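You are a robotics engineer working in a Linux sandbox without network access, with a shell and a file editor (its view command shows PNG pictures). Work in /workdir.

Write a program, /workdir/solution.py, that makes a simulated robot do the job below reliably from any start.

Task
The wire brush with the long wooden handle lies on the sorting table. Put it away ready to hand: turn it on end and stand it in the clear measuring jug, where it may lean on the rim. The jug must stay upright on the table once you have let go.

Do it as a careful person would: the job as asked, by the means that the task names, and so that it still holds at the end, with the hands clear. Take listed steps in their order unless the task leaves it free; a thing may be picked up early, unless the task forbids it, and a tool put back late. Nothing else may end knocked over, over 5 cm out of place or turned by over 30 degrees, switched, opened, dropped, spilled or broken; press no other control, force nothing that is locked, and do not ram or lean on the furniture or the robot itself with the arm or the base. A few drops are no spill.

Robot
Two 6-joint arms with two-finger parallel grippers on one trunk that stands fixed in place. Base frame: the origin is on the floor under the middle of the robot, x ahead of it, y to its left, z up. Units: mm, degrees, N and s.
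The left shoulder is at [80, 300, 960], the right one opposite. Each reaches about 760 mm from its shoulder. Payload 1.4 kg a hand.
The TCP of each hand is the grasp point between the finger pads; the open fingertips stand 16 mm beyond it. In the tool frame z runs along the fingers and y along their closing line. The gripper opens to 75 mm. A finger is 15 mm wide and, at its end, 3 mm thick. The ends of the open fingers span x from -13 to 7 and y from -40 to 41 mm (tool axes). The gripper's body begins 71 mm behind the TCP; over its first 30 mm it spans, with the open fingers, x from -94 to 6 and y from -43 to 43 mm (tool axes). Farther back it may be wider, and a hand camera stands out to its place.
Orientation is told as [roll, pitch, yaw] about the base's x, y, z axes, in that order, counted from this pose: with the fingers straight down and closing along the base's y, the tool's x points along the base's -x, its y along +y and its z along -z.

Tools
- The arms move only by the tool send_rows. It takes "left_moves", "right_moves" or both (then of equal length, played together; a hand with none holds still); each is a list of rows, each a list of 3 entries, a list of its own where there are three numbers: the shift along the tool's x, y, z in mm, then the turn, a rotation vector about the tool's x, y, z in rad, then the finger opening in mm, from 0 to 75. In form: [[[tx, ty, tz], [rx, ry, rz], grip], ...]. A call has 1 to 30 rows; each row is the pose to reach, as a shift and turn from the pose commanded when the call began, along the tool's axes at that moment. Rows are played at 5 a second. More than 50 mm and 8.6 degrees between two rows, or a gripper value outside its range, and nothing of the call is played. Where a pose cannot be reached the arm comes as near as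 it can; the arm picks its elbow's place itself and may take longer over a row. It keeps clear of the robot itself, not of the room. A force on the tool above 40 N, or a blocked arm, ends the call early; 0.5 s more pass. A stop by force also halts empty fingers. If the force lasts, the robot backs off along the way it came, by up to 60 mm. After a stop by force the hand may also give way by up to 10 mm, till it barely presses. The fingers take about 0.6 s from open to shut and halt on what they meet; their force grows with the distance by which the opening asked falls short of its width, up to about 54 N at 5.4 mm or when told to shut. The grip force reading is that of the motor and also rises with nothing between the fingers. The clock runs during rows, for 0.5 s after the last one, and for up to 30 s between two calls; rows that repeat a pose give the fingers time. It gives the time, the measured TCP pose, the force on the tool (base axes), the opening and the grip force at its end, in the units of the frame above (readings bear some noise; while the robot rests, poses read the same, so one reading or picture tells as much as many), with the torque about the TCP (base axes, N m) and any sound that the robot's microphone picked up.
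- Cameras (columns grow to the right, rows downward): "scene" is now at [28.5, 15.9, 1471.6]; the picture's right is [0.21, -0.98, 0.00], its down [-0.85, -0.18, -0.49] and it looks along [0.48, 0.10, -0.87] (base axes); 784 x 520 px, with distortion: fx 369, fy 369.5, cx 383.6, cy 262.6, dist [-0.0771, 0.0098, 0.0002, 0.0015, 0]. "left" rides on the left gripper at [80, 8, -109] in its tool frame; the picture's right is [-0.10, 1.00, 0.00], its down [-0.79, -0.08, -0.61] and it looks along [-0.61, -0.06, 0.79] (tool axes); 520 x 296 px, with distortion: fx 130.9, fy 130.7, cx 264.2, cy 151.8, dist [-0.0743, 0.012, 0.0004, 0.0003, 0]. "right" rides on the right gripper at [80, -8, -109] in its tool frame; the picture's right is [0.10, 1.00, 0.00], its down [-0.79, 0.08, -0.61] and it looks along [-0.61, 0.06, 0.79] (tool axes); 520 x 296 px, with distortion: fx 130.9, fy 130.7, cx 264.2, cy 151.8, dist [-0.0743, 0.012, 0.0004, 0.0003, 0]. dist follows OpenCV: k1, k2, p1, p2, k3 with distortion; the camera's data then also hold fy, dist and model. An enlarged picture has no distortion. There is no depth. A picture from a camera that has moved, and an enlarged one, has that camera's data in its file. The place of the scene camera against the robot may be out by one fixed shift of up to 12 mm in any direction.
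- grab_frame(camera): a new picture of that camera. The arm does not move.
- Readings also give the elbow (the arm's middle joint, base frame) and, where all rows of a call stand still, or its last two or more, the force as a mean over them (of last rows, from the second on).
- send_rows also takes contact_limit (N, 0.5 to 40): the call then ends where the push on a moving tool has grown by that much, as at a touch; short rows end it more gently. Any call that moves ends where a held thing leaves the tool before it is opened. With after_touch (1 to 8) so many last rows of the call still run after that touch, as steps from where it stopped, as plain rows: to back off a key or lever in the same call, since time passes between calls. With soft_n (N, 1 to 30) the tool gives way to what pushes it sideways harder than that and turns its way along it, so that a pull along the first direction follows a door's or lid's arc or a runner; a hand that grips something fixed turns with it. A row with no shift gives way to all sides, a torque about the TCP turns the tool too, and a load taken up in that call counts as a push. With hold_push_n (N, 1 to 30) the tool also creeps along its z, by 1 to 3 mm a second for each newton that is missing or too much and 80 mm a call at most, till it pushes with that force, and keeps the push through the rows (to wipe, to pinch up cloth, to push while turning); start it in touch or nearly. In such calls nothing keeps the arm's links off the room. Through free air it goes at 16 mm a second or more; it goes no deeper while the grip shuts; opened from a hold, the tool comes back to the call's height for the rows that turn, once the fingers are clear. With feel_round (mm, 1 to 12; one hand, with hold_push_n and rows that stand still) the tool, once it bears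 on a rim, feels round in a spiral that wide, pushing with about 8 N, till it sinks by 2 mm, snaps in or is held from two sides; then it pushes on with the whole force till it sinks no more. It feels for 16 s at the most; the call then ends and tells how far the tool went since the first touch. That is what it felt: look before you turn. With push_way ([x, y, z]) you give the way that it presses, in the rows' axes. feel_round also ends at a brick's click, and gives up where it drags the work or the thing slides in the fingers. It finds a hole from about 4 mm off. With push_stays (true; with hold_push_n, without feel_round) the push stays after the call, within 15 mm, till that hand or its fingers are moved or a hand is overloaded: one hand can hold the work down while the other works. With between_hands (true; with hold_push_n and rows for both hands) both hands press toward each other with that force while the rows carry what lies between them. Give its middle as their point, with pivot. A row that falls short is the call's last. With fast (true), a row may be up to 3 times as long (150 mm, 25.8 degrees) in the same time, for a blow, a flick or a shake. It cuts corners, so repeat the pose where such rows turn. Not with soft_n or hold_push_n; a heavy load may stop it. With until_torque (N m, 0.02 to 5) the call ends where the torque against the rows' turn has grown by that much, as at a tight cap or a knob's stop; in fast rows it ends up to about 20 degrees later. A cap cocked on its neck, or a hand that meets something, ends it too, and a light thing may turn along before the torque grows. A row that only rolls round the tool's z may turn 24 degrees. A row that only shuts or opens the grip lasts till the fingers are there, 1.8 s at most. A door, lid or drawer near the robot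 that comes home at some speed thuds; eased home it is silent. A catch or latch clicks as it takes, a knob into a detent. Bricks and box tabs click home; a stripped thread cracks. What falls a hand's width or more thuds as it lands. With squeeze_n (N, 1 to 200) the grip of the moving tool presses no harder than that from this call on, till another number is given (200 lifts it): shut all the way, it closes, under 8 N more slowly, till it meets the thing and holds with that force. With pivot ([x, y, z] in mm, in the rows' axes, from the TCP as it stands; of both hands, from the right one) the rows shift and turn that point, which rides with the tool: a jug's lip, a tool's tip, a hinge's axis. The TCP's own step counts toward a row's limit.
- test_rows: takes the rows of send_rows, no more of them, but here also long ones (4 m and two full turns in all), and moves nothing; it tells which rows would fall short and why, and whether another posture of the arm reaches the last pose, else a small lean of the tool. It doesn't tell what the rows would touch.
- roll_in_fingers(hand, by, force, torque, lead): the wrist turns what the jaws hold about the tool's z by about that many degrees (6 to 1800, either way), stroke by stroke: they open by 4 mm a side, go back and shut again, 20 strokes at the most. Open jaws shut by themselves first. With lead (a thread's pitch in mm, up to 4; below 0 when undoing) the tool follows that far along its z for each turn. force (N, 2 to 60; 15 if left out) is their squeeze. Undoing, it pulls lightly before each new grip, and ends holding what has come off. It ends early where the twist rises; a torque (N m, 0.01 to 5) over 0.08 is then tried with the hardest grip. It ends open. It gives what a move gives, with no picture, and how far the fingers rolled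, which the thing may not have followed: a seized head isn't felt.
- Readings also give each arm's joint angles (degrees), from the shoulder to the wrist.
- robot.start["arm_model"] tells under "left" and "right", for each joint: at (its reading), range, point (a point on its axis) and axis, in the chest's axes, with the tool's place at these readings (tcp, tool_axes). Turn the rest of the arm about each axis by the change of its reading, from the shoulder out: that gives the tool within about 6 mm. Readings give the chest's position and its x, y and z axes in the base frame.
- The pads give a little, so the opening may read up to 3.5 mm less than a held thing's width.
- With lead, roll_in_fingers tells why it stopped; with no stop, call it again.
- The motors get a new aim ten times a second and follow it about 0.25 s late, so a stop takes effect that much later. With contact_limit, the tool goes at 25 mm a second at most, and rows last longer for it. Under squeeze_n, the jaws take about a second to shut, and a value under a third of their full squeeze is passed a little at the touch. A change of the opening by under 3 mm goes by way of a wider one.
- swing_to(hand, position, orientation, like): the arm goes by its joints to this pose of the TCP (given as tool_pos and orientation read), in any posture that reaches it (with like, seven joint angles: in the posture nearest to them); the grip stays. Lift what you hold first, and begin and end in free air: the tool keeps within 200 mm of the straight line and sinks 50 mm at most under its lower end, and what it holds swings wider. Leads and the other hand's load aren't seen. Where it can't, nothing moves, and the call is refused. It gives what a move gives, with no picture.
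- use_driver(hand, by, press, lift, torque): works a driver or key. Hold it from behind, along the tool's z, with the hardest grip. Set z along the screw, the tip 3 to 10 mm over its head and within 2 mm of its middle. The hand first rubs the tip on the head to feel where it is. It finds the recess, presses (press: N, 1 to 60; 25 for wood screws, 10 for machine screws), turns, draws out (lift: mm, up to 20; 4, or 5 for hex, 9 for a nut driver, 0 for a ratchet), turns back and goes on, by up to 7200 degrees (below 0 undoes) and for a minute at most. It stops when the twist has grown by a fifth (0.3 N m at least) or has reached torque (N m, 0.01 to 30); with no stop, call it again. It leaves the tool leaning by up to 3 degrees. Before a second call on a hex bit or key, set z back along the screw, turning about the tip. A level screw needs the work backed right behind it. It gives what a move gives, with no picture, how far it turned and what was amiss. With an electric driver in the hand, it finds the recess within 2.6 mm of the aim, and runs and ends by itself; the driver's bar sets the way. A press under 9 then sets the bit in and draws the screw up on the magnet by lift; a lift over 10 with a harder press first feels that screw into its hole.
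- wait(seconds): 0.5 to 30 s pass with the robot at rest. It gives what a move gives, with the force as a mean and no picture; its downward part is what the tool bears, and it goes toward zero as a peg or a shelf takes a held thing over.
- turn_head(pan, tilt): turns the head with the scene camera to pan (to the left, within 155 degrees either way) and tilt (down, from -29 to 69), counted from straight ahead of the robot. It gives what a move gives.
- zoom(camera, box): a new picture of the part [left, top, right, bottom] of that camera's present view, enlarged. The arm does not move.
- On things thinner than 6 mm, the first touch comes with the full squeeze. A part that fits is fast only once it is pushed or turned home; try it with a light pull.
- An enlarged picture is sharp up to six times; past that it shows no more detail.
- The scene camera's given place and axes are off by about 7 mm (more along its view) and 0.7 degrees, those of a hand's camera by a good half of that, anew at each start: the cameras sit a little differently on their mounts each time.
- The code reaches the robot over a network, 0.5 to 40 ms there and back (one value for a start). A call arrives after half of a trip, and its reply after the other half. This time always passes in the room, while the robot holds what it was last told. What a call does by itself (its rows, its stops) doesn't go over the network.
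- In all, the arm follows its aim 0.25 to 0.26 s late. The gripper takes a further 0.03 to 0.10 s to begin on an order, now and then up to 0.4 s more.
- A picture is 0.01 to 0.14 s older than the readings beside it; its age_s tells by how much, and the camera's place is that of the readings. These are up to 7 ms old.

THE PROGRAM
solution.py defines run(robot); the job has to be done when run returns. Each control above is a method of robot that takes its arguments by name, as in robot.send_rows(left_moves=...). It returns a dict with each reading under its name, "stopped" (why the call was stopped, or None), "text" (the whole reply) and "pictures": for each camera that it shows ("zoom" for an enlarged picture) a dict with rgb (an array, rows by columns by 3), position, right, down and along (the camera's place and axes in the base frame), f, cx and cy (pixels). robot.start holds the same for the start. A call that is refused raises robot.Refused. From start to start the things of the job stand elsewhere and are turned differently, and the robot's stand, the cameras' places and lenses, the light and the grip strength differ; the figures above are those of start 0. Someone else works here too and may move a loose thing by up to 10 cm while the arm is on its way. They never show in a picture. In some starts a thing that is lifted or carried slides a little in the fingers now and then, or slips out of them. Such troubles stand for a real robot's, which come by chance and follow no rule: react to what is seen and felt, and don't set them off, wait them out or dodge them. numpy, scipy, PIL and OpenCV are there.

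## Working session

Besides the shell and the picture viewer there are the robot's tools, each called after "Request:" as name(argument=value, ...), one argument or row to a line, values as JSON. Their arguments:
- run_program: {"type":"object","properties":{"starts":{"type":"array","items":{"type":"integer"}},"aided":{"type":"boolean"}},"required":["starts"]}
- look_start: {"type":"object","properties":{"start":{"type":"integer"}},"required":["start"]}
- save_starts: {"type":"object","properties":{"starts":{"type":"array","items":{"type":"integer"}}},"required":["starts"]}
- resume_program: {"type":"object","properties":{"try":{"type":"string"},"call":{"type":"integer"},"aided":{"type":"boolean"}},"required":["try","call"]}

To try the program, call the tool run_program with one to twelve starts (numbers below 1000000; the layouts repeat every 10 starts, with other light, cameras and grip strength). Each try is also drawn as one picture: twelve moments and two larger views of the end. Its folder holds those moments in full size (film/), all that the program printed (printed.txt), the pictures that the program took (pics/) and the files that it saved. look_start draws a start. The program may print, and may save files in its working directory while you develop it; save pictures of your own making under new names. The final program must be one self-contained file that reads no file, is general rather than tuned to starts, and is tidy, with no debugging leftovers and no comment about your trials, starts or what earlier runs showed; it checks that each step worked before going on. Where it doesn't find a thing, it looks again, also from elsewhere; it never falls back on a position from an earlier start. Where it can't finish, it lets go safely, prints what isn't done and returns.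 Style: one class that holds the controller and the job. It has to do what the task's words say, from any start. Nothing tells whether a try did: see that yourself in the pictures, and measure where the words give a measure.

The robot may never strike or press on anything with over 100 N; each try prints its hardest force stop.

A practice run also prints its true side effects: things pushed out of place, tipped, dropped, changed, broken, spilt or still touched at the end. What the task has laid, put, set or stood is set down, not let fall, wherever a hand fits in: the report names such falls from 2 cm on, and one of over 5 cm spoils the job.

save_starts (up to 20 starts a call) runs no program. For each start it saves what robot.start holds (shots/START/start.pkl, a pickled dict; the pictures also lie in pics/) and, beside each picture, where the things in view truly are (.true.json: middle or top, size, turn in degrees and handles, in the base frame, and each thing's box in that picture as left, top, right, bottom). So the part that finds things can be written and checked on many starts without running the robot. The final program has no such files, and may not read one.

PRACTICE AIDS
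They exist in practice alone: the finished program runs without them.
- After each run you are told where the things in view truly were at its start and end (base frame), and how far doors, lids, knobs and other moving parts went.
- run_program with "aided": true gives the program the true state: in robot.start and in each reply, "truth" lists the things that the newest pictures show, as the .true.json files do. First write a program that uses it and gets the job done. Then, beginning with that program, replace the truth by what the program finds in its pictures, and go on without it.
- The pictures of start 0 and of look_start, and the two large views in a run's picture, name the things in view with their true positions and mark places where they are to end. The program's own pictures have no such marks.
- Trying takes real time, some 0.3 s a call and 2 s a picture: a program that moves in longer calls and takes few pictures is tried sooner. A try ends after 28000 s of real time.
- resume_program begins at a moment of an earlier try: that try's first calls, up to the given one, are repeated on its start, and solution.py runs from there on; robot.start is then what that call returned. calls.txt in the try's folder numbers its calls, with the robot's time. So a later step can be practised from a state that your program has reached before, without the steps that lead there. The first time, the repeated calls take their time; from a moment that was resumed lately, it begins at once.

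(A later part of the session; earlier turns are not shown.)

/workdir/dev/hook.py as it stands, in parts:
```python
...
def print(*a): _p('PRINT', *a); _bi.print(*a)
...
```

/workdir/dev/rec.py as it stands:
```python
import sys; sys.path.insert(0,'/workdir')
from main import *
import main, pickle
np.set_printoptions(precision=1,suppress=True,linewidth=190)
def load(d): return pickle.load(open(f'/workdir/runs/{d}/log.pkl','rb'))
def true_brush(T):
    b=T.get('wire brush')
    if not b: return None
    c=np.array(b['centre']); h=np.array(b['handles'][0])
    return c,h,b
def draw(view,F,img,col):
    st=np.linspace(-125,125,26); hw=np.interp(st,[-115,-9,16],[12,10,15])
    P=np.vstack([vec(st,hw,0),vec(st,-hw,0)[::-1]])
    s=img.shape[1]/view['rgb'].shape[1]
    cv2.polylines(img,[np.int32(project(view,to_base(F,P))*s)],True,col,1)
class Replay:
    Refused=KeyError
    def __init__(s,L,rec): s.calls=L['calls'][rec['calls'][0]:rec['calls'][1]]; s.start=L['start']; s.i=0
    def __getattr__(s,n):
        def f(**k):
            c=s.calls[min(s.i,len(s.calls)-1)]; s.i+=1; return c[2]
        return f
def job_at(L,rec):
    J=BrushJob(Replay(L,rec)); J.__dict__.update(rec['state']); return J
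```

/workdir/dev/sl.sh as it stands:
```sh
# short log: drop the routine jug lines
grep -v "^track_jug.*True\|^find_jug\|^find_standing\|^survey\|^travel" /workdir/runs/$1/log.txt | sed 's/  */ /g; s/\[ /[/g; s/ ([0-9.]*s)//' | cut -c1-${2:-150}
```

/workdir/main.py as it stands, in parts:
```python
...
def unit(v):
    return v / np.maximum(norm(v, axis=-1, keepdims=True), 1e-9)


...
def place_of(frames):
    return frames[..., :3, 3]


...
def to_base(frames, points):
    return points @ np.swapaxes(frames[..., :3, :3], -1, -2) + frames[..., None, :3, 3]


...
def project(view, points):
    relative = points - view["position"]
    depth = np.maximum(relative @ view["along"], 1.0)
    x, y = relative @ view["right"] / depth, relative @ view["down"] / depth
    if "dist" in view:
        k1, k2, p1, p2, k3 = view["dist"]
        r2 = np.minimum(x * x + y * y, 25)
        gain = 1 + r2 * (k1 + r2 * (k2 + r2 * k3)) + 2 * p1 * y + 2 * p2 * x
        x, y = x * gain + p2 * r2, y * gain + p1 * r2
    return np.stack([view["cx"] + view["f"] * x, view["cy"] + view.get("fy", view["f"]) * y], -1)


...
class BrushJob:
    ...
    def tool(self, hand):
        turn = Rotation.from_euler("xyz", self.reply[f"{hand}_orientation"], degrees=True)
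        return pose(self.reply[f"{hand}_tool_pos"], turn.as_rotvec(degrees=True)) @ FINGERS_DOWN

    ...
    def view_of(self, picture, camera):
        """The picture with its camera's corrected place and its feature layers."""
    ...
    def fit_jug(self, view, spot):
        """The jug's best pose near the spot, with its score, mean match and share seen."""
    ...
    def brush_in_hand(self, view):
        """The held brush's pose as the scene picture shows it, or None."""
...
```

Request:
run_program(
  starts=[20,27,29,22,37,39,34,35],
  aided=true,
)

```text
start 20: the program ran to its end; ended at 110 s after 53 calls; force stops 0; side effects: none; picture: runs/007_start20/film.png
truly, at the start (base frame, mm): wire brush middle [711.0, -139.0, 740.0], turned -5.0 degrees; measuring jug middle [493.0, -4.0, 792.0], turned 86.0 degrees; buckle middle [419.0, 491.0, 744.0], turned -90.0 degrees; buckle middle [490.0, 486.0, 745.0], turned 72.0 degrees; buckle middle [383.0, 525.0, 751.0], turned -37.0 degrees; buckle middle [447.0, 525.0, 754.0], turned -46.0 degrees; buckle middle [323.0, 531.0, 740.0], turned -49.0 degrees; buckle middle [529.0, 524.0, 745.0], turned 98.0 degrees; buckle middle [355.0, 566.0, 762.0], turned 111.0 degrees; buckle middle [570.0, 494.0, 739.0], turned 106.0 degrees; buckle middle [492.0, 553.0, 752.0], turned 17.0 degrees; buckle middle [419.0, 613.0, 775.0], turned 80.0 degrees; buckle middle [598.0, 528.0, 745.0], turned 173.0 degrees; buckle middle [322.0, 604.0, 757.0], turned 17.0 degrees; buckle middle [548.0, 570.0, 746.0], turned 158.0 degrees; buckle middle [472.0, 609.0, 769.0], turned -75.0 degrees
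truly, at the end (base frame, mm): wire brush middle [502.0, -25.0, 856.0], turned 142.0 degrees; measuring jug middle [493.0, -4.0, 792.0], turned 86.0 degrees; buckle middle [355.0, 566.0, 762.0], turned 111.0 degrees; buckle middle [323.0, 531.0, 740.0], turned -49.0 degrees; buckle middle [383.0, 525.0, 751.0], turned -37.0 degrees; buckle middle [322.0, 604.0, 757.0], turned 17.0 degrees; buckle middle [362.0, 620.0, 773.0], turned 43.0 degrees; buckle middle [419.0, 491.0, 744.0], turned -90.0 degrees; buckle middle [322.0, 649.0, 767.0], turned -32.0 degrees; buckle middle [419.0, 613.0, 775.0], turned 80.0 degrees; buckle middle [382.0, 661.0, 784.0], turned 6.0 degrees; buckle middle [332.0, 691.0, 791.0], turned -129.0 degrees; buckle middle [447.0, 525.0, 754.0], turned -46.0 degrees; buckle middle [249.0, 641.0, 746.0], turned -134.0 degrees; buckle middle [422.0, 583.0, 746.0], turned 57.0 degrees; buckle middle [286.0, 692.0, 772.0], turned 179.0 degrees
Done: the brush stands in the upright jug.

start 27: the program ran to its end; ended at 91 s after 52 calls; force stops 0; side effects: none; picture: runs/007_start27/film.png
truly, at the start (base frame, mm): wire brush middle [604.0, 14.0, 740.0], turned 150.0 degrees; measuring jug middle [503.0, -71.0, 792.0], turned 133.0 degrees; buckle middle [419.0, 562.0, 744.0], turned -90.0 degrees; buckle middle [490.0, 556.0, 745.0], turned 72.0 degrees; buckle middle [383.0, 596.0, 751.0], turned -37.0 degrees; buckle middle [447.0, 595.0, 754.0], turned -46.0 degrees; buckle middle [323.0, 601.0, 740.0], turned -49.0 degrees; buckle middle [570.0, 564.0, 739.0], turned 106.0 degrees; buckle middle [529.0, 595.0, 745.0], turned 98.0 degrees; buckle middle [492.0, 624.0, 752.0], turned 17.0 degrees;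 buckle middle [355.0, 637.0, 762.0], turned 111.0 degrees; buckle middle [598.0, 598.0, 745.0], turned 173.0 degrees; buckle middle [548.0, 640.0, 746.0], turned 158.0 degrees; buckle middle [419.0, 684.0, 775.0], turned 80.0 degrees; buckle middle [322.0, 675.0, 757.0], turned 17.0 degrees; buckle middle [472.0, 679.0, 769.0], turned -75.0 degrees
truly, at the end (base frame, mm): wire brush middle [544.0, -94.0, 856.0], turned 20.0 degrees; measuring jug middle [512.0, -78.0, 792.0], turned 131.0 degrees; buckle middle [383.0, 596.0, 751.0], turned -37.0 degrees; buckle middle [323.0, 601.0, 740.0], turned -49.0 degrees; buckle middle [355.0, 637.0, 762.0], turned 111.0 degrees; buckle middle [419.0, 562.0, 744.0], turned -90.0 degrees; buckle middle [447.0, 595.0, 754.0], turned -46.0 degrees; buckle middle [322.0, 675.0, 757.0], turned 17.0 degrees; buckle middle [362.0, 691.0, 773.0], turned 43.0 degrees; buckle middle [419.0, 684.0, 775.0], turned 80.0 degrees; buckle middle [490.0, 556.0, 745.0], turned 72.0 degrees; buckle middle [422.0, 653.0, 746.0], turned 57.0 degrees; buckle middle [322.0, 720.0, 767.0], turned -32.0 degrees; buckle middle [401.0, 695.0, 750.0], turned 126.0 degrees; buckle middle [492.0, 624.0, 752.0], turned 17.0 degrees; buckle middle [249.0, 711.0, 746.0], turned -134.0 degrees
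Setback: the brush slipped out of the fingers.
Done: the brush stands in the upright jug.

start 29: the program ran to its end; ended at 95 s after 49 calls; force stops 0; side effects: none; picture: runs/007_start29/film.png
truly, at the start (base frame, mm): wire brush middle [646.0, -1.0, 740.0], turned 150.0 degrees; measuring jug middle [511.0, -87.0, 792.0], turned -71.0 degrees; buckle middle [384.0, 527.0, 744.0], turned -90.0 degrees; buckle middle [455.0, 521.0, 745.0], turned 72.0 degrees; buckle middle [411.0, 560.0, 754.0], turned -46.0 degrees; buckle middle [348.0, 560.0, 751.0], turned -37.0 degrees; buckle middle [534.0, 529.0, 739.0], turned 106.0 degrees; buckle middle [494.0, 559.0, 745.0], turned 98.0 degrees; buckle middle [456.0, 588.0, 752.0], turned 17.0 degrees; buckle middle [287.0, 566.0, 740.0], turned -49.0 degrees; buckle middle [320.0, 601.0, 762.0], turned 111.0 degrees; buckle middle [562.0, 563.0, 745.0], turned 173.0 degrees; buckle middle [512.0, 605.0, 746.0], turned 158.0 degrees; buckle middle [437.0, 644.0, 769.0], turned -75.0 degrees; buckle middle [383.0, 648.0, 775.0], turned 80.0 degrees; buckle middle [317.0, 626.0, 736.0], turned 53.0 degrees
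truly, at the end (base frame, mm): wire brush middle [496.0, -32.0, 850.0], turned -60.0 degrees; measuring jug middle [511.0, -87.0, 792.0], turned -70.0 degrees; buckle middle [349.0, 557.0, 748.0], turned -38.0 degrees; buckle middle [316.0, 604.0, 756.0], turned 108.0 degrees; buckle middle [287.0, 566.0, 738.0], turned -50.0 degrees; buckle middle [389.0, 527.0, 737.0], turned -87.0 degrees; buckle middle [411.0, 560.0, 752.0], turned -47.0 degrees; buckle middle [286.0, 641.0, 755.0], turned 22.0 degrees; buckle middle [325.0, 655.0, 762.0], turned 55.0 degrees; buckle middle [384.0, 644.0, 769.0], turned 81.0 degrees; buckle middle [455.0, 523.0, 740.0], turned 65.0 degrees; buckle middle [288.0, 684.0, 763.0], turned -28.0 degrees; buckle middle [346.0, 697.0, 775.0], turned 11.0 degrees; buckle middle [456.0, 586.0, 748.0], turned 26.0 degrees; buckle middle [438.0, 647.0, 764.0], turned -81.0 degrees; buckle middle [214.0, 676.0, 742.0], turned -135.0 degrees
Done: the brush stands in the upright jug.

start 22: the program ran to its end; ended at 74 s after 44 calls; force stops 0; side effects: none; picture: runs/007_start22/film.png
truly, at the start (base frame, mm): wire brush middle [613.0, -255.0, 740.0], turned 58.0 degrees; measuring jug middle [372.0, -33.0, 792.0], turned -167.0 degrees; buckle middle [419.0, 421.0, 744.0], turned -90.0 degrees; buckle middle [383.0, 454.0, 751.0], turned -37.0 degrees; buckle middle [490.0, 415.0, 745.0], turned 72.0 degrees; buckle middle [447.0, 454.0, 754.0], turned -46.0 degrees; buckle middle [323.0, 460.0, 740.0], turned -49.0 degrees; buckle middle [355.0, 495.0, 762.0], turned 111.0 degrees; buckle middle [492.0, 482.0, 752.0], turned 17.0 degrees; buckle middle [529.0, 453.0, 745.0], turned 98.0 degrees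; buckle middle [422.0, 512.0, 746.0], turned 57.0 degrees; buckle middle [570.0, 423.0, 739.0], turned 106.0 degrees; buckle middle [419.0, 542.0, 775.0], turned 80.0 degrees; buckle middle [322.0, 534.0, 757.0], turned 17.0 degrees; buckle middle [362.0, 549.0, 773.0], turned 43.0 degrees; buckle middle [472.0, 538.0, 769.0], turned -75.0 degrees
truly, at the end (base frame, mm): wire brush middle [412.0, -14.0, 856.0], turned -133.0 degrees; measuring jug middle [372.0, -33.0, 792.0], turned -167.0 degrees; buckle middle [362.0, 549.0, 773.0], turned 43.0 degrees; buckle middle [332.0, 620.0, 791.0], turned -129.0 degrees; buckle middle [355.0, 495.0, 762.0], turned 111.0 degrees; buckle middle [322.0, 534.0, 757.0], turned 17.0 degrees; buckle middle [322.0, 578.0, 767.0], turned -32.0 degrees; buckle middle [382.0, 590.0, 784.0], turned 6.0 degrees; buckle middle [286.0, 621.0, 772.0], turned 179.0 degrees; buckle middle [323.0, 460.0, 740.0], turned -49.0 degrees; buckle middle [419.0, 542.0, 775.0], turned 80.0 degrees; buckle middle [249.0, 570.0, 746.0], turned -134.0 degrees; buckle middle [383.0, 454.0, 751.0], turned -37.0 degrees; buckle middle [350.0, 665.0, 800.0], turned 155.0 degrees; buckle middle [401.0, 553.0, 750.0], turned 126.0 degrees; buckle middle [431.0, 615.0, 790.0], turned -70.0 degrees
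Setback: the brush is no longer where it was.
Done: the brush stands in the upright jug.

start 37: the program ran to its end; ended at 98 s after 54 calls; force stops 0; side effects: none; picture: runs/007_start37/film.png
truly, at the start (base frame, mm): wire brush middle [604.0, 14.0, 740.0], turned 150.0 degrees; measuring jug middle [503.0, -71.0, 792.0], turned 133.0 degrees; buckle middle [419.0, 562.0, 744.0], turned -90.0 degrees; buckle middle [490.0, 556.0, 745.0], turned 72.0 degrees; buckle middle [383.0, 596.0, 751.0], turned -37.0 degrees; buckle middle [447.0, 595.0, 754.0], turned -46.0 degrees; buckle middle [323.0, 601.0, 740.0], turned -49.0 degrees; buckle middle [570.0, 564.0, 739.0], turned 106.0 degrees; buckle middle [529.0, 595.0, 745.0], turned 98.0 degrees; buckle middle [492.0, 624.0, 752.0], turned 17.0 degrees; buckle middle [355.0, 637.0, 762.0], turned 111.0 degrees; buckle middle [598.0, 598.0, 745.0], turned 173.0 degrees; buckle middle [548.0, 640.0, 746.0], turned 158.0 degrees; buckle middle [419.0, 684.0, 775.0], turned 80.0 degrees; buckle middle [322.0, 675.0, 757.0], turned 17.0 degrees; buckle middle [472.0, 679.0, 769.0], turned -75.0 degrees
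truly, at the end (base frame, mm): wire brush middle [543.0, -86.0, 856.0], turned 118.0 degrees; measuring jug middle [503.0, -71.0, 792.0], turned 133.0 degrees; buckle middle [323.0, 601.0, 738.0], turned -50.0 degrees; buckle middle [385.0, 592.0, 747.0], turned -42.0 degrees; buckle middle [351.0, 640.0, 756.0], turned 108.0 degrees; buckle middle [424.0, 562.0, 738.0], turned -87.0 degrees; buckle middle [446.0, 596.0, 752.0], turned -47.0 degrees; buckle middle [321.0, 676.0, 755.0], turned 23.0 degrees; buckle middle [360.0, 690.0, 762.0], turned 56.0 degrees; buckle middle [420.0, 679.0, 769.0], turned 81.0 degrees; buckle middle [490.0, 558.0, 740.0], turned 64.0 degrees; buckle middle [323.0, 719.0, 763.0], turned -28.0 degrees; buckle middle [382.0, 733.0, 775.0], turned 10.0 degrees; buckle middle [491.0, 621.0, 748.0], turned 26.0 degrees; buckle middle [249.0, 711.0, 742.0], turned -135.0 degrees; buckle middle [474.0, 682.0, 764.0], turned -82.0 degrees
Done: the brush stands in the upright jug.

start 39: the program ran to its end; ended at 226 s after 137 calls; force stops 0; side effects: wire brush is still touched; picture: runs/007_start39/film.png
truly, at the start (base frame, mm): wire brush middle [646.0, -1.0, 740.0], turned 150.0 degrees; measuring jug middle [511.0, -87.0, 792.0], turned -71.0 degrees; buckle middle [384.0, 527.0, 744.0], turned -90.0 degrees; buckle middle [455.0, 521.0, 745.0], turned 72.0 degrees; buckle middle [411.0, 560.0, 754.0], turned -46.0 degrees; buckle middle [348.0, 560.0, 751.0], turned -37.0 degrees; buckle middle [534.0, 529.0, 739.0], turned 106.0 degrees; buckle middle [494.0, 559.0, 745.0], turned 98.0 degrees; buckle middle [456.0, 588.0, 752.0], turned 17.0 degrees; buckle middle [287.0, 566.0, 740.0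], turned -49.0 degrees; buckle middle [320.0, 601.0, 762.0], turned 111.0 degrees; buckle middle [562.0, 563.0, 745.0], turned 173.0 degrees; buckle middle [512.0, 605.0, 746.0], turned 158.0 degrees; buckle middle [437.0, 644.0, 769.0], turned -75.0 degrees; buckle middle [383.0, 648.0, 775.0], turned 80.0 degrees; buckle middle [317.0, 626.0, 736.0], turned 53.0 degrees
truly, at the end (base frame, mm): wire brush middle [587.0, 84.0, 734.0], turned 115.0 degrees; measuring jug middle [511.0, -87.0, 792.0], turned -71.0 degrees; sample tray middle [960.0, -55.0, 747.0], turned -135.0 degrees; net-lined basket middle [815.0, 463.0, 787.0], turned 117.0 degrees; buckle middle [844.0, 451.0, 727.0], turned 114.0 degrees; buckle middle [828.0, 483.0, 727.0], turned 115.0 degrees; basket net middle [824.0, 467.0, 762.0], its own corners [[1116.0, 414.0, 722.0], [943.0, 715.0, 721.0], [547.0, 507.0, 722.0], [688.0, 215.0, 722.0]], 56% lying open
Setback: the brush slipped out of the fingers.
Setback: the fingers do not get down beside the brush.
Setback: the fingers do not get down beside the brush.
Setback: the fingers do not get down beside the brush.
Setback: the fingers do not get down beside the brush.
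Setback: the fingers do not get down beside the brush.
Setback: the fingers do not get down beside the brush.
Setback: the fingers do not get down beside the brush.
Setback: the fingers do not get down beside the brush.
Not done: the brush does not stand in the jug.

start 34: the program ran to its end; ended at 111 s after 62 calls; force stops 0; side effects: none; picture: runs/007_start34/film.png
truly, at the start (base frame, mm): wire brush middle [610.0, -91.0, 740.0], turned -138.0 degrees; measuring jug middle [441.0, 99.0, 792.0], turned 121.0 degrees; buckle middle [419.0, 491.0, 744.0], turned -90.0 degrees; buckle middle [490.0, 486.0, 745.0], turned 72.0 degrees; buckle middle [383.0, 525.0, 751.0], turned -37.0 degrees; buckle middle [447.0, 525.0, 754.0], turned -46.0 degrees; buckle middle [323.0, 531.0, 740.0], turned -49.0 degrees; buckle middle [529.0, 524.0, 745.0], turned 98.0 degrees; buckle middle [355.0, 566.0, 762.0], turned 111.0 degrees; buckle middle [570.0, 494.0, 739.0], turned 106.0 degrees; buckle middle [492.0, 553.0, 752.0], turned 17.0 degrees; buckle middle [419.0, 613.0, 775.0], turned 80.0 degrees; buckle middle [598.0, 528.0, 745.0], turned 173.0 degrees; buckle middle [322.0, 604.0, 757.0], turned 17.0 degrees; buckle middle [548.0, 570.0, 746.0], turned 158.0 degrees; buckle middle [472.0, 609.0, 769.0], turned -75.0 degrees
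truly, at the end (base frame, mm): wire brush middle [456.0, 78.0, 856.0], turned 148.0 degrees; measuring jug middle [441.0, 99.0, 792.0], turned 121.0 degrees; buckle middle [351.0, 569.0, 756.0], turned 108.0 degrees; buckle middle [322.0, 530.0, 738.0], turned -50.0 degrees; buckle middle [384.0, 522.0, 748.0], turned -37.0 degrees; buckle middle [322.0, 606.0, 755.0], turned 22.0 degrees; buckle middle [360.0, 619.0, 762.0], turned 55.0 degrees; buckle middle [323.0, 648.0, 763.0], turned -28.0 degrees; buckle middle [420.0, 609.0, 769.0], turned 80.0 degrees; buckle middle [425.0, 491.0, 738.0], turned -87.0 degrees; buckle middle [446.0, 525.0, 752.0], turned -47.0 degrees; buckle middle [382.0, 662.0, 775.0], turned 10.0 degrees; buckle middle [249.0, 640.0, 742.0], turned -135.0 degrees; buckle middle [328.0, 694.0, 779.0], turned -138.0 degrees; buckle middle [285.0, 691.0, 766.0], turned 175.0 degrees; buckle middle [474.0, 611.0, 764.0], turned -81.0 degrees
Setback: the brush is no longer where it was.
Done: the brush stands in the upright jug.

start 35: the program ran to its end; ended at 61 s after 43 calls; force stops 0; side effects: none; picture: runs/007_start35/film.png
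truly, at the start (base frame, mm): wire brush middle [660.0, -163.0, 740.0], turned -2.0 degrees; measuring jug middle [432.0, 10.0, 792.0], turned 161.0 degrees; buckle middle [419.0, 491.0, 744.0], turned -90.0 degrees; buckle middle [490.0, 486.0, 745.0], turned 72.0 degrees; buckle middle [383.0, 525.0, 751.0], turned -37.0 degrees; buckle middle [447.0, 525.0, 754.0], turned -46.0 degrees; buckle middle [323.0, 531.0, 740.0], turned -49.0 degrees; buckle middle [529.0, 524.0, 745.0], turned 98.0 degrees; buckle middle [355.0, 566.0, 762.0], turned 111.0 degrees; buckle middle [570.0, 494.0, 739.0], turned 106.0 degrees; buckle middle [492.0, 553.0, 752.0], turned 17.0 degrees; buckle middle [422.0, 583.0, 746.0], turned 57.0 degrees; buckle middle [598.0, 528.0, 745.0], turned 173.0 degrees; buckle middle [419.0, 613.0, 775.0], turned 80.0 degrees; buckle middle [548.0, 570.0, 746.0], turned 158.0 degrees; buckle middle [322.0, 604.0, 757.0], turned 17.0 degrees
truly, at the end (base frame, mm): wire brush middle [409.0, -10.0, 854.0], turned 27.0 degrees; measuring jug middle [432.0, 10.0, 792.0], turned 161.0 degrees; buckle middle [355.0, 566.0, 762.0], turned 111.0 degrees; buckle middle [323.0, 531.0, 740.0], turned -49.0 degrees; buckle middle [383.0, 525.0, 751.0], turned -37.0 degrees; buckle middle [322.0, 604.0, 757.0], turned 17.0 degrees; buckle middle [362.0, 620.0, 773.0], turned 43.0 degrees; buckle middle [419.0, 491.0, 744.0], turned -90.0 degrees; buckle middle [419.0, 613.0, 775.0], turned 80.0 degrees; buckle middle [322.0, 649.0, 767.0], turned -32.0 degrees; buckle middle [447.0, 525.0, 754.0], turned -46.0 degrees; buckle middle [382.0, 661.0, 784.0], turned 6.0 degrees; buckle middle [249.0, 641.0, 746.0], turned -134.0 degrees; buckle middle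 [422.0, 583.0, 746.0], turned 57.0 degrees; buckle middle [401.0, 624.0, 750.0], turned 126.0 degrees; buckle middle [472.0, 609.0, 769.0], turned -75.0 degrees
Done: the brush stands in the upright jug.
```

```bash
cd /workdir && sh dev/sl.sh 007_start39 170 | sed -n '3,44p'; echo; sh dev/sl.sh 007_start27 | sed -n '4,50p'; cd dev; python - <<'E'
from rec import *
L=load('007_start39')
ims=[]
for r in L['rec']:
    if r['name']=='find_lying_brush' and len(ims)<2:
        p=L['calls'][r['calls'][1]-1][2]['pictures']['zoom']; im=p['rgb'].copy(); draw(p,r['out'][0],im,(0,255,0)); ims.append(im)
cv2.imwrite('/tmp/v.png',np.hstack(ims)[...,::-1])
E
```

```text
find_lying_brush #6 [679.8 -4.4] 151 err c [33.8 -3.4 0. ] h [35.1 -2.7 0. ] (33.0, 0.0) [0.87, 0.6, 0.57, 0.57]
choose_grasp #6 left at [70. 0.8 -3.9] z [-6.4 1.6 -7.5] x [7.7 1.3 -6.3] serves False q [-22. 70.2 54.6 15.7 -13.9 -2. ] room [33.4 24.1]
pick
 #7 t18.6 l n27 [622 40 902] F[-6 2 0] g64.0 
brush_below #8 err c [24.2 -27.3 1.5] h [24.4 -28.6 1.1] [(0.8, 0.85, 0.89)]
 #9 t19.9 l n3 [617 27 900] F[-7 3 0] g64.0 
 #11 t22.6 l n9 [617 25 803] F[-3 2 1] g64.0 
brush_below #12 err c [9.3 -14.7 6. ] h [9.4 -15.2 7.9] [(0.73, 0.73, 1.0)]
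 #14 t24.5 l n4 [599 30 796] F[8 -3 -1] g64.0 
brush_below #15 err c [-1.6 -7.3 8.1] h [-1.5 -7.4 11.1] [(0.75, 0.75, 1.0)]
 #17 t26.3 l n3 [588 36 801] F[6 -3 -2] g64.0 
brush_below #18 err c [-1.2 -4.4 9. ] h [-0.9 -4.4 11.2] [(0.75, 0.75, 1.0)]
 #20 t28.3 l n6 [585 28 756] F[-1 0 2] g64.0 
 #21 t29.4 l n3 [583 29 748] F[2 0 0] g64.0 
 #22 t31.1 l n4 [584 29 747] F[0 0 1] g29.4 BRUSH [646 -1 741] y149 t3 z720 
 #23 t33.0 l n7 [581 44 793] F[0 -1 -3] g29.4 BRUSH [641 11 782] y149 t4 z754 
lay_down
 #24 t37.4 l n16 [449 238 808] F[-2 0 0] g0.0 BRUSH [550 150 734] y134 t83 z717 {'stopped': 'stopped in row 12 (left hand): the held thing left the tool; the commanded po
PRINT Setback: the brush slipped out of the fingers.
 #25 t39.1 l n4 [449 238 808] F[-2 0 0] g63.6 
 #26 t40.6 l n5 [456 243 845] F[0 0 -2] g63.6 
 #27 t45.6 l n18 [291 478 1030] F[0 0 1] g63.6 
find_lying_brush #31 [579.5 164.8] 135 err c [20.4 5.6 -0.4] h [21.6 6.4 -1. ] (15.0, 84.0) [0.81, 0.78, 0.48, 0.45]
choose_grasp #31 left at [40. 0. 1.] z [-6.4 0. -7.7] x [7.7 -0. -6.4] serves False q [-7.2 49.8 98.5 -2. -23. 30.4] room [142.2 17.8]
pick
 #32 t54.7 l n21 [550 192 886] F[-5 1 0] g63.6 
brush_below #33 err c [18.7 -33.1 -4.7] h [19.3 -33. -5. ] [(0.91, 0.86, 0.86)]
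 #34 t56.2 l n4 [550 169 885] F[-5 1 0] g63.6 
 #36 t58.8 l n8 [553 168 793] F[0 1 3] g63.6 
brush_below #37 err c [12.1 -24.7 0.1] h [13.1 -23.8 2. ] [(0.89, 0.81, 0.91)]
 #39 t60.8 l n6 [563 156 764] F[0 1 7] g63.4 BRUSH [569 141 734] y138 t83 z717 
PRINT Setback: the fingers do not get down beside the brush.
 #40 t62.9 l n8 [538 162 814] F[-2 1 -2] g63.6 BRUSH [553 142 734] y131 t83 z717 
 #41 t69.2 l n24 [291 478 1031] F[3 2 2] g63.6 
find_lying_brush #45 [589.1 147. ] 134 err c [26.8 -4. -0.4] h [28.8 -0.8 -1. ] (15.0, 84.0) [0.81, 0.76, 0.54, 0.51]
choose_grasp #45 left at [40. 0. 1.] z [-6.4 0. -7.7] x [7.7 -0. -6.4] serves False q [-9. 52. 93.9 0.3 -22.8 30.1] room [126.9 17.8]
pick
 #46 t78.4 l n20 [563 175 887] F[3 0 1] g63.6 
brush_below #47 err c [17.8 -32.8 -4.3] h [18.1 -31.8 -4.7] [(0.87, 0.86, 0.82)]
 #48 t79.9 l n4 [558 157 885] F[0 0 0] g63.6 
 #50 t82.4 l n8 [558 159 794] F[0 0 1] g63.6 
brush_below #51 err c [18.1 -30.3 -1. ] h [18.8 -28.7 0.8] [(0.92, 0.8, 0.91)]

choose_grasp #6 left at [100. 0. -4.] z [-7.7 0. -6.4] x [6.4 -0. -7.7] serves False q [-26.9 49. 105.8 -24.8 -2.2 1.8] room [34. 17.5]
pick
 #7 t18.1 l n24 [534 55 900] F[3 -2 1] g64.0 
brush_below #8 err c [22.9 -19.1 12.1] h [22.2 -19.3 13.9] [(0.83, 0.84, 0.98)]
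 #9 t19.4 l n3 [535 49 898] F[-7 4 0] g64.0 
 #11 t21.9 l n8 [540 49 807] F[0 -1 2] g64.0 
brush_below #12 err c [8. -10.3 13.7] h [7. -9.7 18.5] [(0.74, 0.74, 1.0)]
 #14 t23.8 l n4 [523 53 799] F[3 -1 -1] g64.0 
brush_below #15 err c [9.1 -13.5 16.4] h [7.9 -12.8 22.1] [(0.71, 0.7, 1.0)]
 #17 t25.8 l n6 [525 50 752] F[-2 1 3] g64.0 
 #18 t27.5 l n4 [527 49 752] F[-2 1 2] g29.1 BRUSH [605 15 740] y148 t0 z720 
 #19 t29.5 l n7 [518 54 801] F[-1 0 -4] g29.1 BRUSH [595 19 783] y148 t3 z756 
lay_down
 #20 t34.9 l n17 [358 327 815] F[2 0 0] g30.1 BRUSH [395 257 758] y121 t14 z721 
 #21 t36.0 l n10 [356 326 807] F[-3 -2 -1] g0.0 BRUSH [359 232 734] y136 t83 z717 {'stopped': 'stopped in row 4 (left hand): the held thing left the t
PRINT Setback: the brush slipped out of the fingers.
 #22 t37.8 l n4 [356 326 807] F[-1 0 -2] g64.5 
 #23 t39.3 l n5 [357 327 850] F[0 0 -1] g64.5 
 #24 t44.5 l n19 [289 480 1029] F[-2 -2 -2] g64.5 
find_lying_brush #28 [372.4 239.2] 137 err c [4.5 -2.3 -0.4] h [4.9 -1.7 -1. ] (15.0, 84.0) [0.8, 0.77, 0.51, 0.47]
choose_grasp #28 left at [-70. 0. 1.] z [1.7 0. -9.8] x [9.8 -0. 1.7] serves True q [-20.8 58. 78. 53.2 3.8 21.9] room [98.2 13.6]
pick
 #29 t51.9 l n17 [425 191 889] F[-7 1 0] g64.5 
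brush_below #30 err c [9.8 -8.3 -1.4] h [9.1 -9.3 -0.9] [(0.83, 0.72, 0.91)]
 #31 t53.2 l n3 [427 188 889] F[-5 1 0] g64.5 
 #33 t56.0 l n9 [429 185 791] F[4 -2 2] g64.5 
brush_below #34 err c [11.7 -15.8 -8.1] h [11.3 -16.5 -9.4] [(0.84, 0.84, 0.77)]
 #36 t58.0 l n6 [429 178 736] F[-5 3 4] g64.5 
 #37 t59.7 l n4 [429 178 736] F[-4 1 1] g13.4 BRUSH [364 238 735] y135 t87 z719 
 #38 t61.7 l n7 [430 176 792] F[-2 0 -2] g13.4 BRUSH [365 235 789] y135 t87 z773 
stand_in_jug
 #39 t68.4 l n25 [536 -97 1115] F[5 -3 1] g13.4 BRUSH [530 -97 1013] y-150 t91 z880 
 #40 zoom BRUSH [530 -98 1013] y-150 t91 z880
brush_in_hand #40 err c [-9.6 -20.2 29.3] h [-10.3 -18.8 29.9] [(0.91, 0.79, 0.86), (0.88, 0.73, 0.75)] nominal err c [-6.3 -3.6 32.2] h [-7. -6.3 33.
 #41 t70.3 l n4 [537 -85 1127] F[-7 4 -4] g13.4 BRUSH [530 -86 1027] y111 t90 z894 
brush_in_hand #42 err c [-5.8 -8.1 27.9] h [-4.5 -6.7 27.7] [(0.92, 0.8, 0.82)] nominal err c [-4.9 -4.8 27.8] h [-4.3 -3.6 27.7]
 #43 t74.0 l n13 [540 -83 957] F[3 -2 0] g13.4 BRUSH [533 -80 857] y108 t90 z724 
 #45 t77.2 l n11 [545 -87 955] F[-1 1 7] g13.4 BRUSH [545 -88 856] y-20 t87 z722 JUG [512 -78 792] y131 t0 z720 
 #46 t78.7 l n4 [544 -88 957] F[0 0 1] g63.7 BRUSH [544 -94 856] y20 t87 z722 {'left hand out of reach, approached as far as the arm can': "row 1 (row
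 #47 t81.0 l n9 [528 -45 944] F[4 -3 -1] g63.7 
 #48 t83.3 l n9 [521 -40 1051] F[-1 0 -2] g63.7 
 #49 t90.7 l n30 [293 488 991] F[2 1 1] g63.7 
PRINT Done: the brush stands in the upright jug.
```

View /workdir/runs/007_start39/film.png

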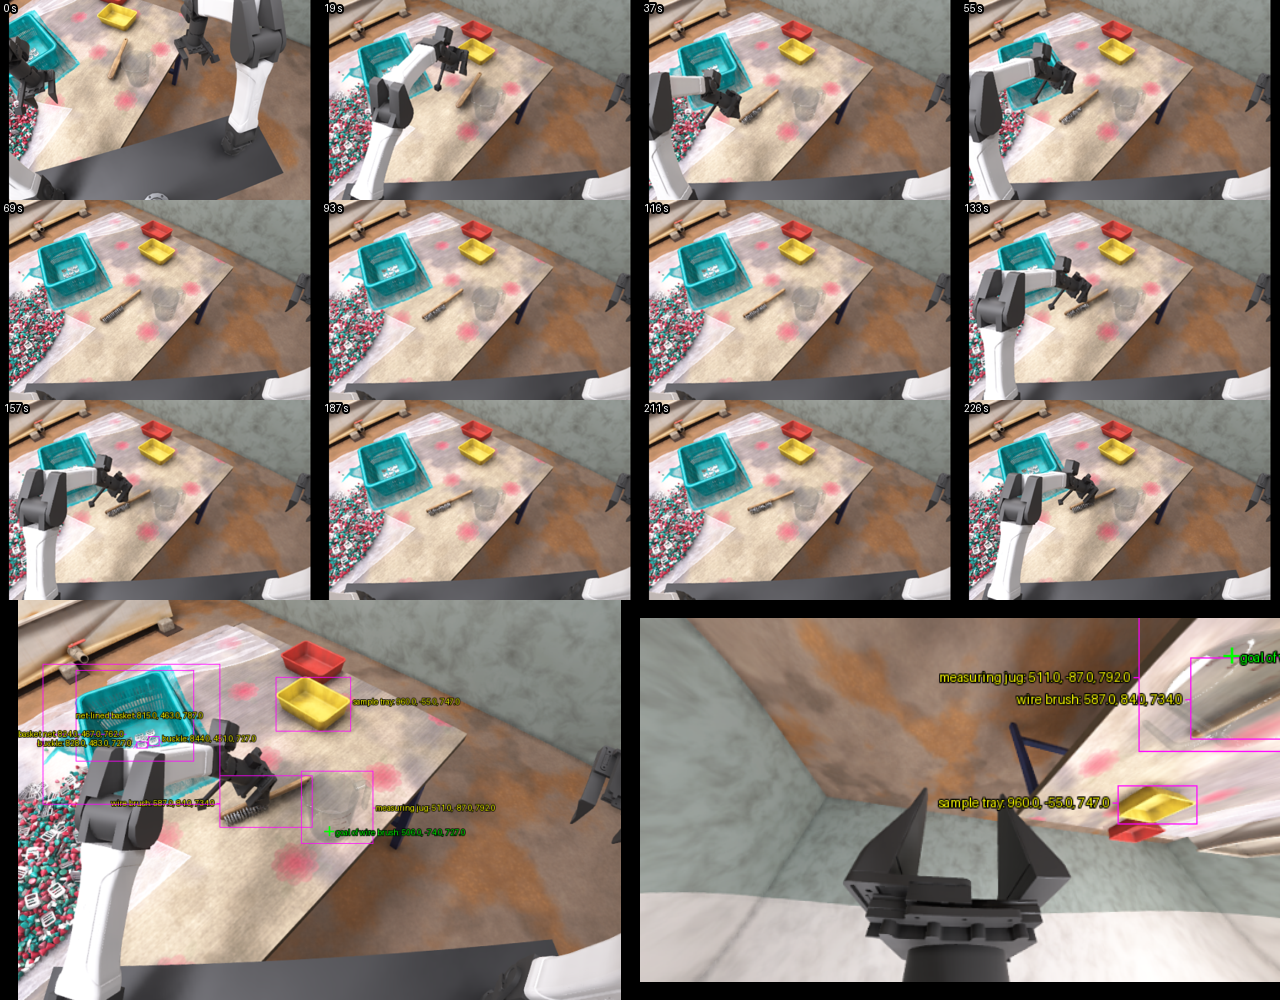

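```bash
cd /workdir/dev && cat > v_hand.py <<'E'
from rec import *
import glob
ims=[]
for d in sorted(sum([glob.glob('/workdir/runs/'+a+'*') for a in sys.argv[1:]],[])):
    d=d.split('/')[-1]; L=load(d); k=0
    for i,r in enumerate(L['rec']):
        if r['name']=='brush_in_hand' and k<1:
            k+=1; p=r['args'][0]; J=job_at(L,r); im=p['rgb'].copy()
            v=J.view_of(dict(p,position=p['position']-J.scene_shift),'scene'); F=J.brush_in_hand(v)
            J.jug=J.fit_jug(v,place_of(J.jug)*[1,1,0])[0]
            c,h,b=true_brush(r['truth']); j=r['truth']['measuring jug']; a=np.radians(j['yaw']); je=place_of(J.jug)-np.r_[np.array(j['centre'][:2])-14*np.array([np.cos(a),np.sin(a)]),720]
            N=J.tool(J.hand)@J.held; e=lambda F: to_base(F,np.array([[0,0,-13.]]))[0]-c
            ray=unit(c-p['position'])
            print(d,'rel',e(F)-je,f'along {(e(F)-je)@ray:5.1f}','nominal',e(N),'jug',je[:2])
            draw(p,F,im,(0,255,0)); u=project(p,c).astype(int); im=np.pad(im,((200,200),(200,200),(0,0)))[u[1]+20:u[1]+380,u[0]+75:u[0]+325].copy()
            cv2.putText(im,d,(5,15),0,.45,(255,255,0)); ims.append(im)
while len(ims)%6: ims.append(0*ims[0])
cv2.imwrite('/tmp/v.png',np.vstack([np.hstack(ims[i:i+6]) for i in range(0,len(ims),6)])[...,::-1])
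E
python v_hand.py 005 006 007
```

```text
005_start21 rel [-1.2  4.3 11.3] along  -9.8 nominal [-2.6 12.  12.3] jug [-13.5  -2.7]
005_start23 rel [ 21.9  10.8 -17.8] along  28.9 nominal [ 15.2  -8.1 -18. ] jug [ 5.9 -6.1]
005_start24 rel [-3.7 -1.7  7.5] along  -8.2 nominal [ 3.  -3.   8.9] jug [12.6 -6.4]
006_start22 rel [ 9.2 -4.8 -9.7] along  13.5 nominal [ 3.7 -4.2 -5.9] jug [-8.4  1.5]
006_start25 rel [2.  3.5 5.4] along  -2.7 nominal [-2.4  5.1  7. ] jug [5.3 4.9]
006_start26 rel [ 6.5 -0.2  2. ] along   3.5 nominal [ 5.5 -2.9 -2.5] jug [-6.3 13.5]
006_start28 rel [-8.8 -3.1 13.2] along -15.7 nominal [-8.4  8.5 24.9] jug [13.4 -9.7]
006_start30 rel [-5.2 -3.   0.7] along  -4.2 nominal [-17.5   7.5   0. ] jug [6.1 7. ]
007_start20 rel [-3.5 -2.7  5.2] along  -6.0 nominal [-17.9  10.2   6.8] jug [-2.1 -7.4]
007_start22 rel [-6.8  3.3 16.7] along -17.6 nominal [-2.5 12.5 26.3] jug [  0.3 -11.1]
007_start27 rel [-24.6   2.   29.3] along -38.1 nominal [-6.3 -3.6 32.2] jug [ 15.1 -22.2]
007_start29 rel [-13.2  -0.4   8.5] along -15.3 nominal [-6.3  0.6 16.6] jug [ -5.9 -12. ]
007_start34 rel [ 0.2 -0.8  0.8] along  -0.6 nominal [ 4.9 -4.8  7.1] jug [5.8 0.6]
007_start35 rel [9.4 2.6 1.6] along   5.0 nominal [0.6 4.1 3. ] jug [-10.5  -6.3]
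007_start37 rel [-20.7   1.8  29. ] along -34.8 nominal [-3.7 24.7 28.3] jug [ 12.4 -11.5]
```

View /tmp/v.png

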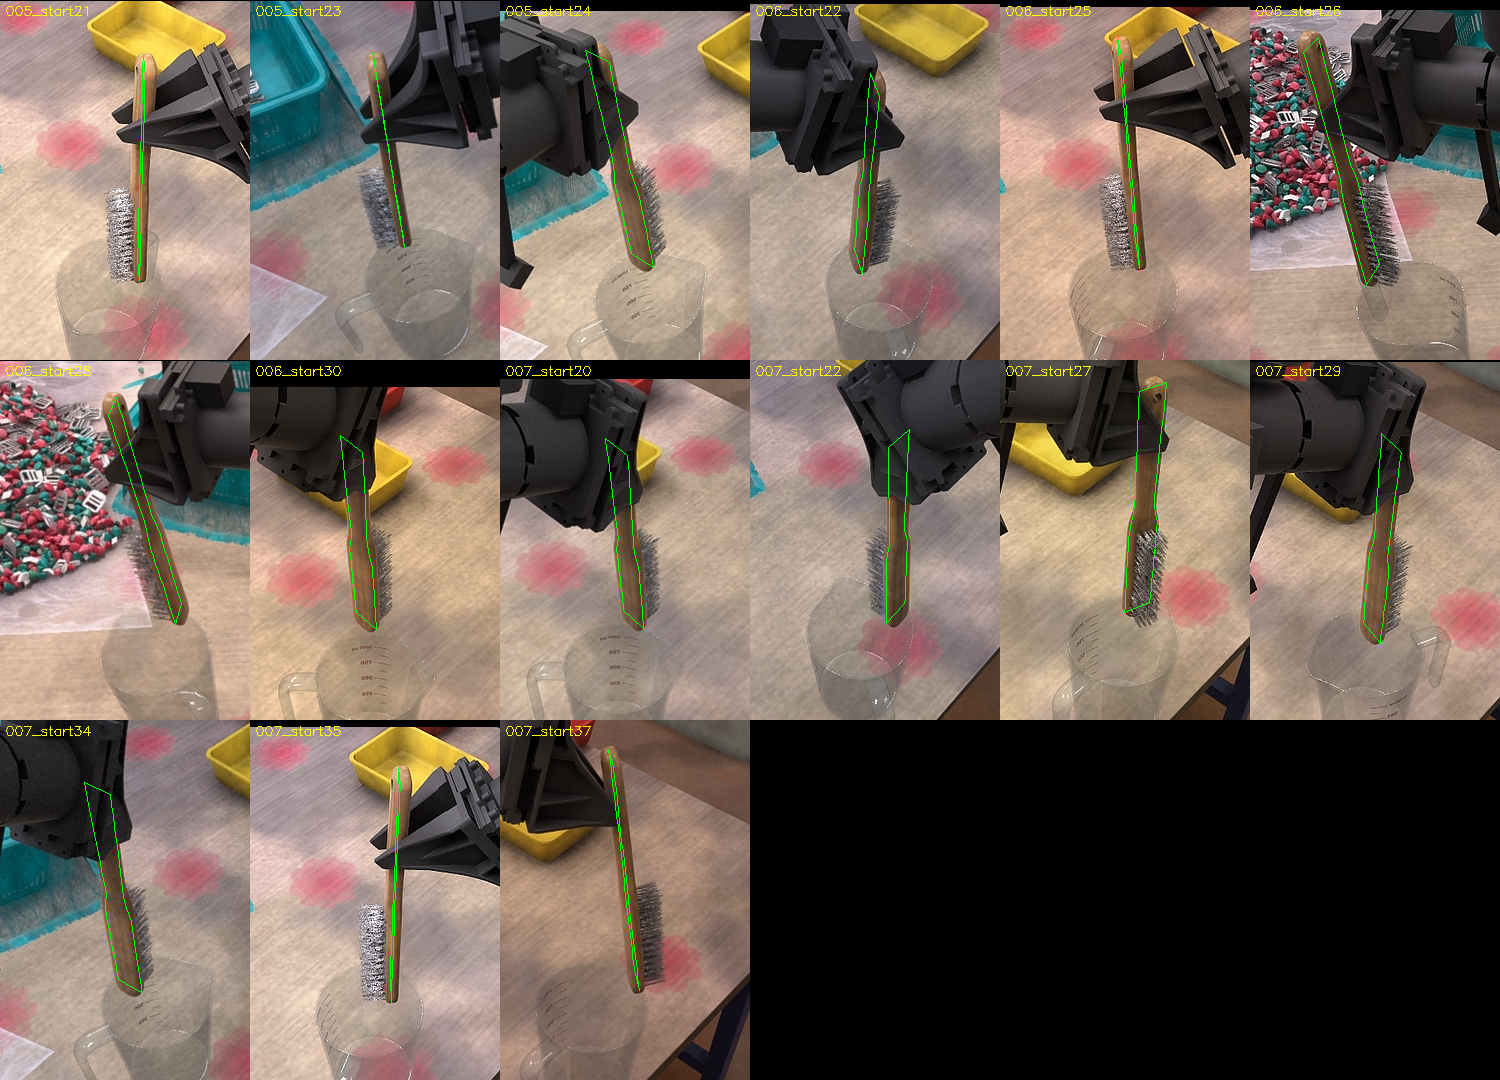

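```bash
cd /workdir/dev && python - <<'E'
from rec import *
rows=[]
for s in (3,1,8):
    L=pickle.load(open(f'../runs/003_start{s}/log.pkl','rb')); r=[]
    for e in L:
        if e['tag'] in ('lift','above2','bottom'):
            p=e['hcam']; p=p.get('pictures',{}).get('right',p) if 'rgb' not in p else p
            r.append(p['rgb'][:,10:510])
    rows.append(np.hstack(r))
cv2.imwrite('/tmp/v.png',np.vstack(rows)[...,::-1])
E
```

```text
(no output)
```

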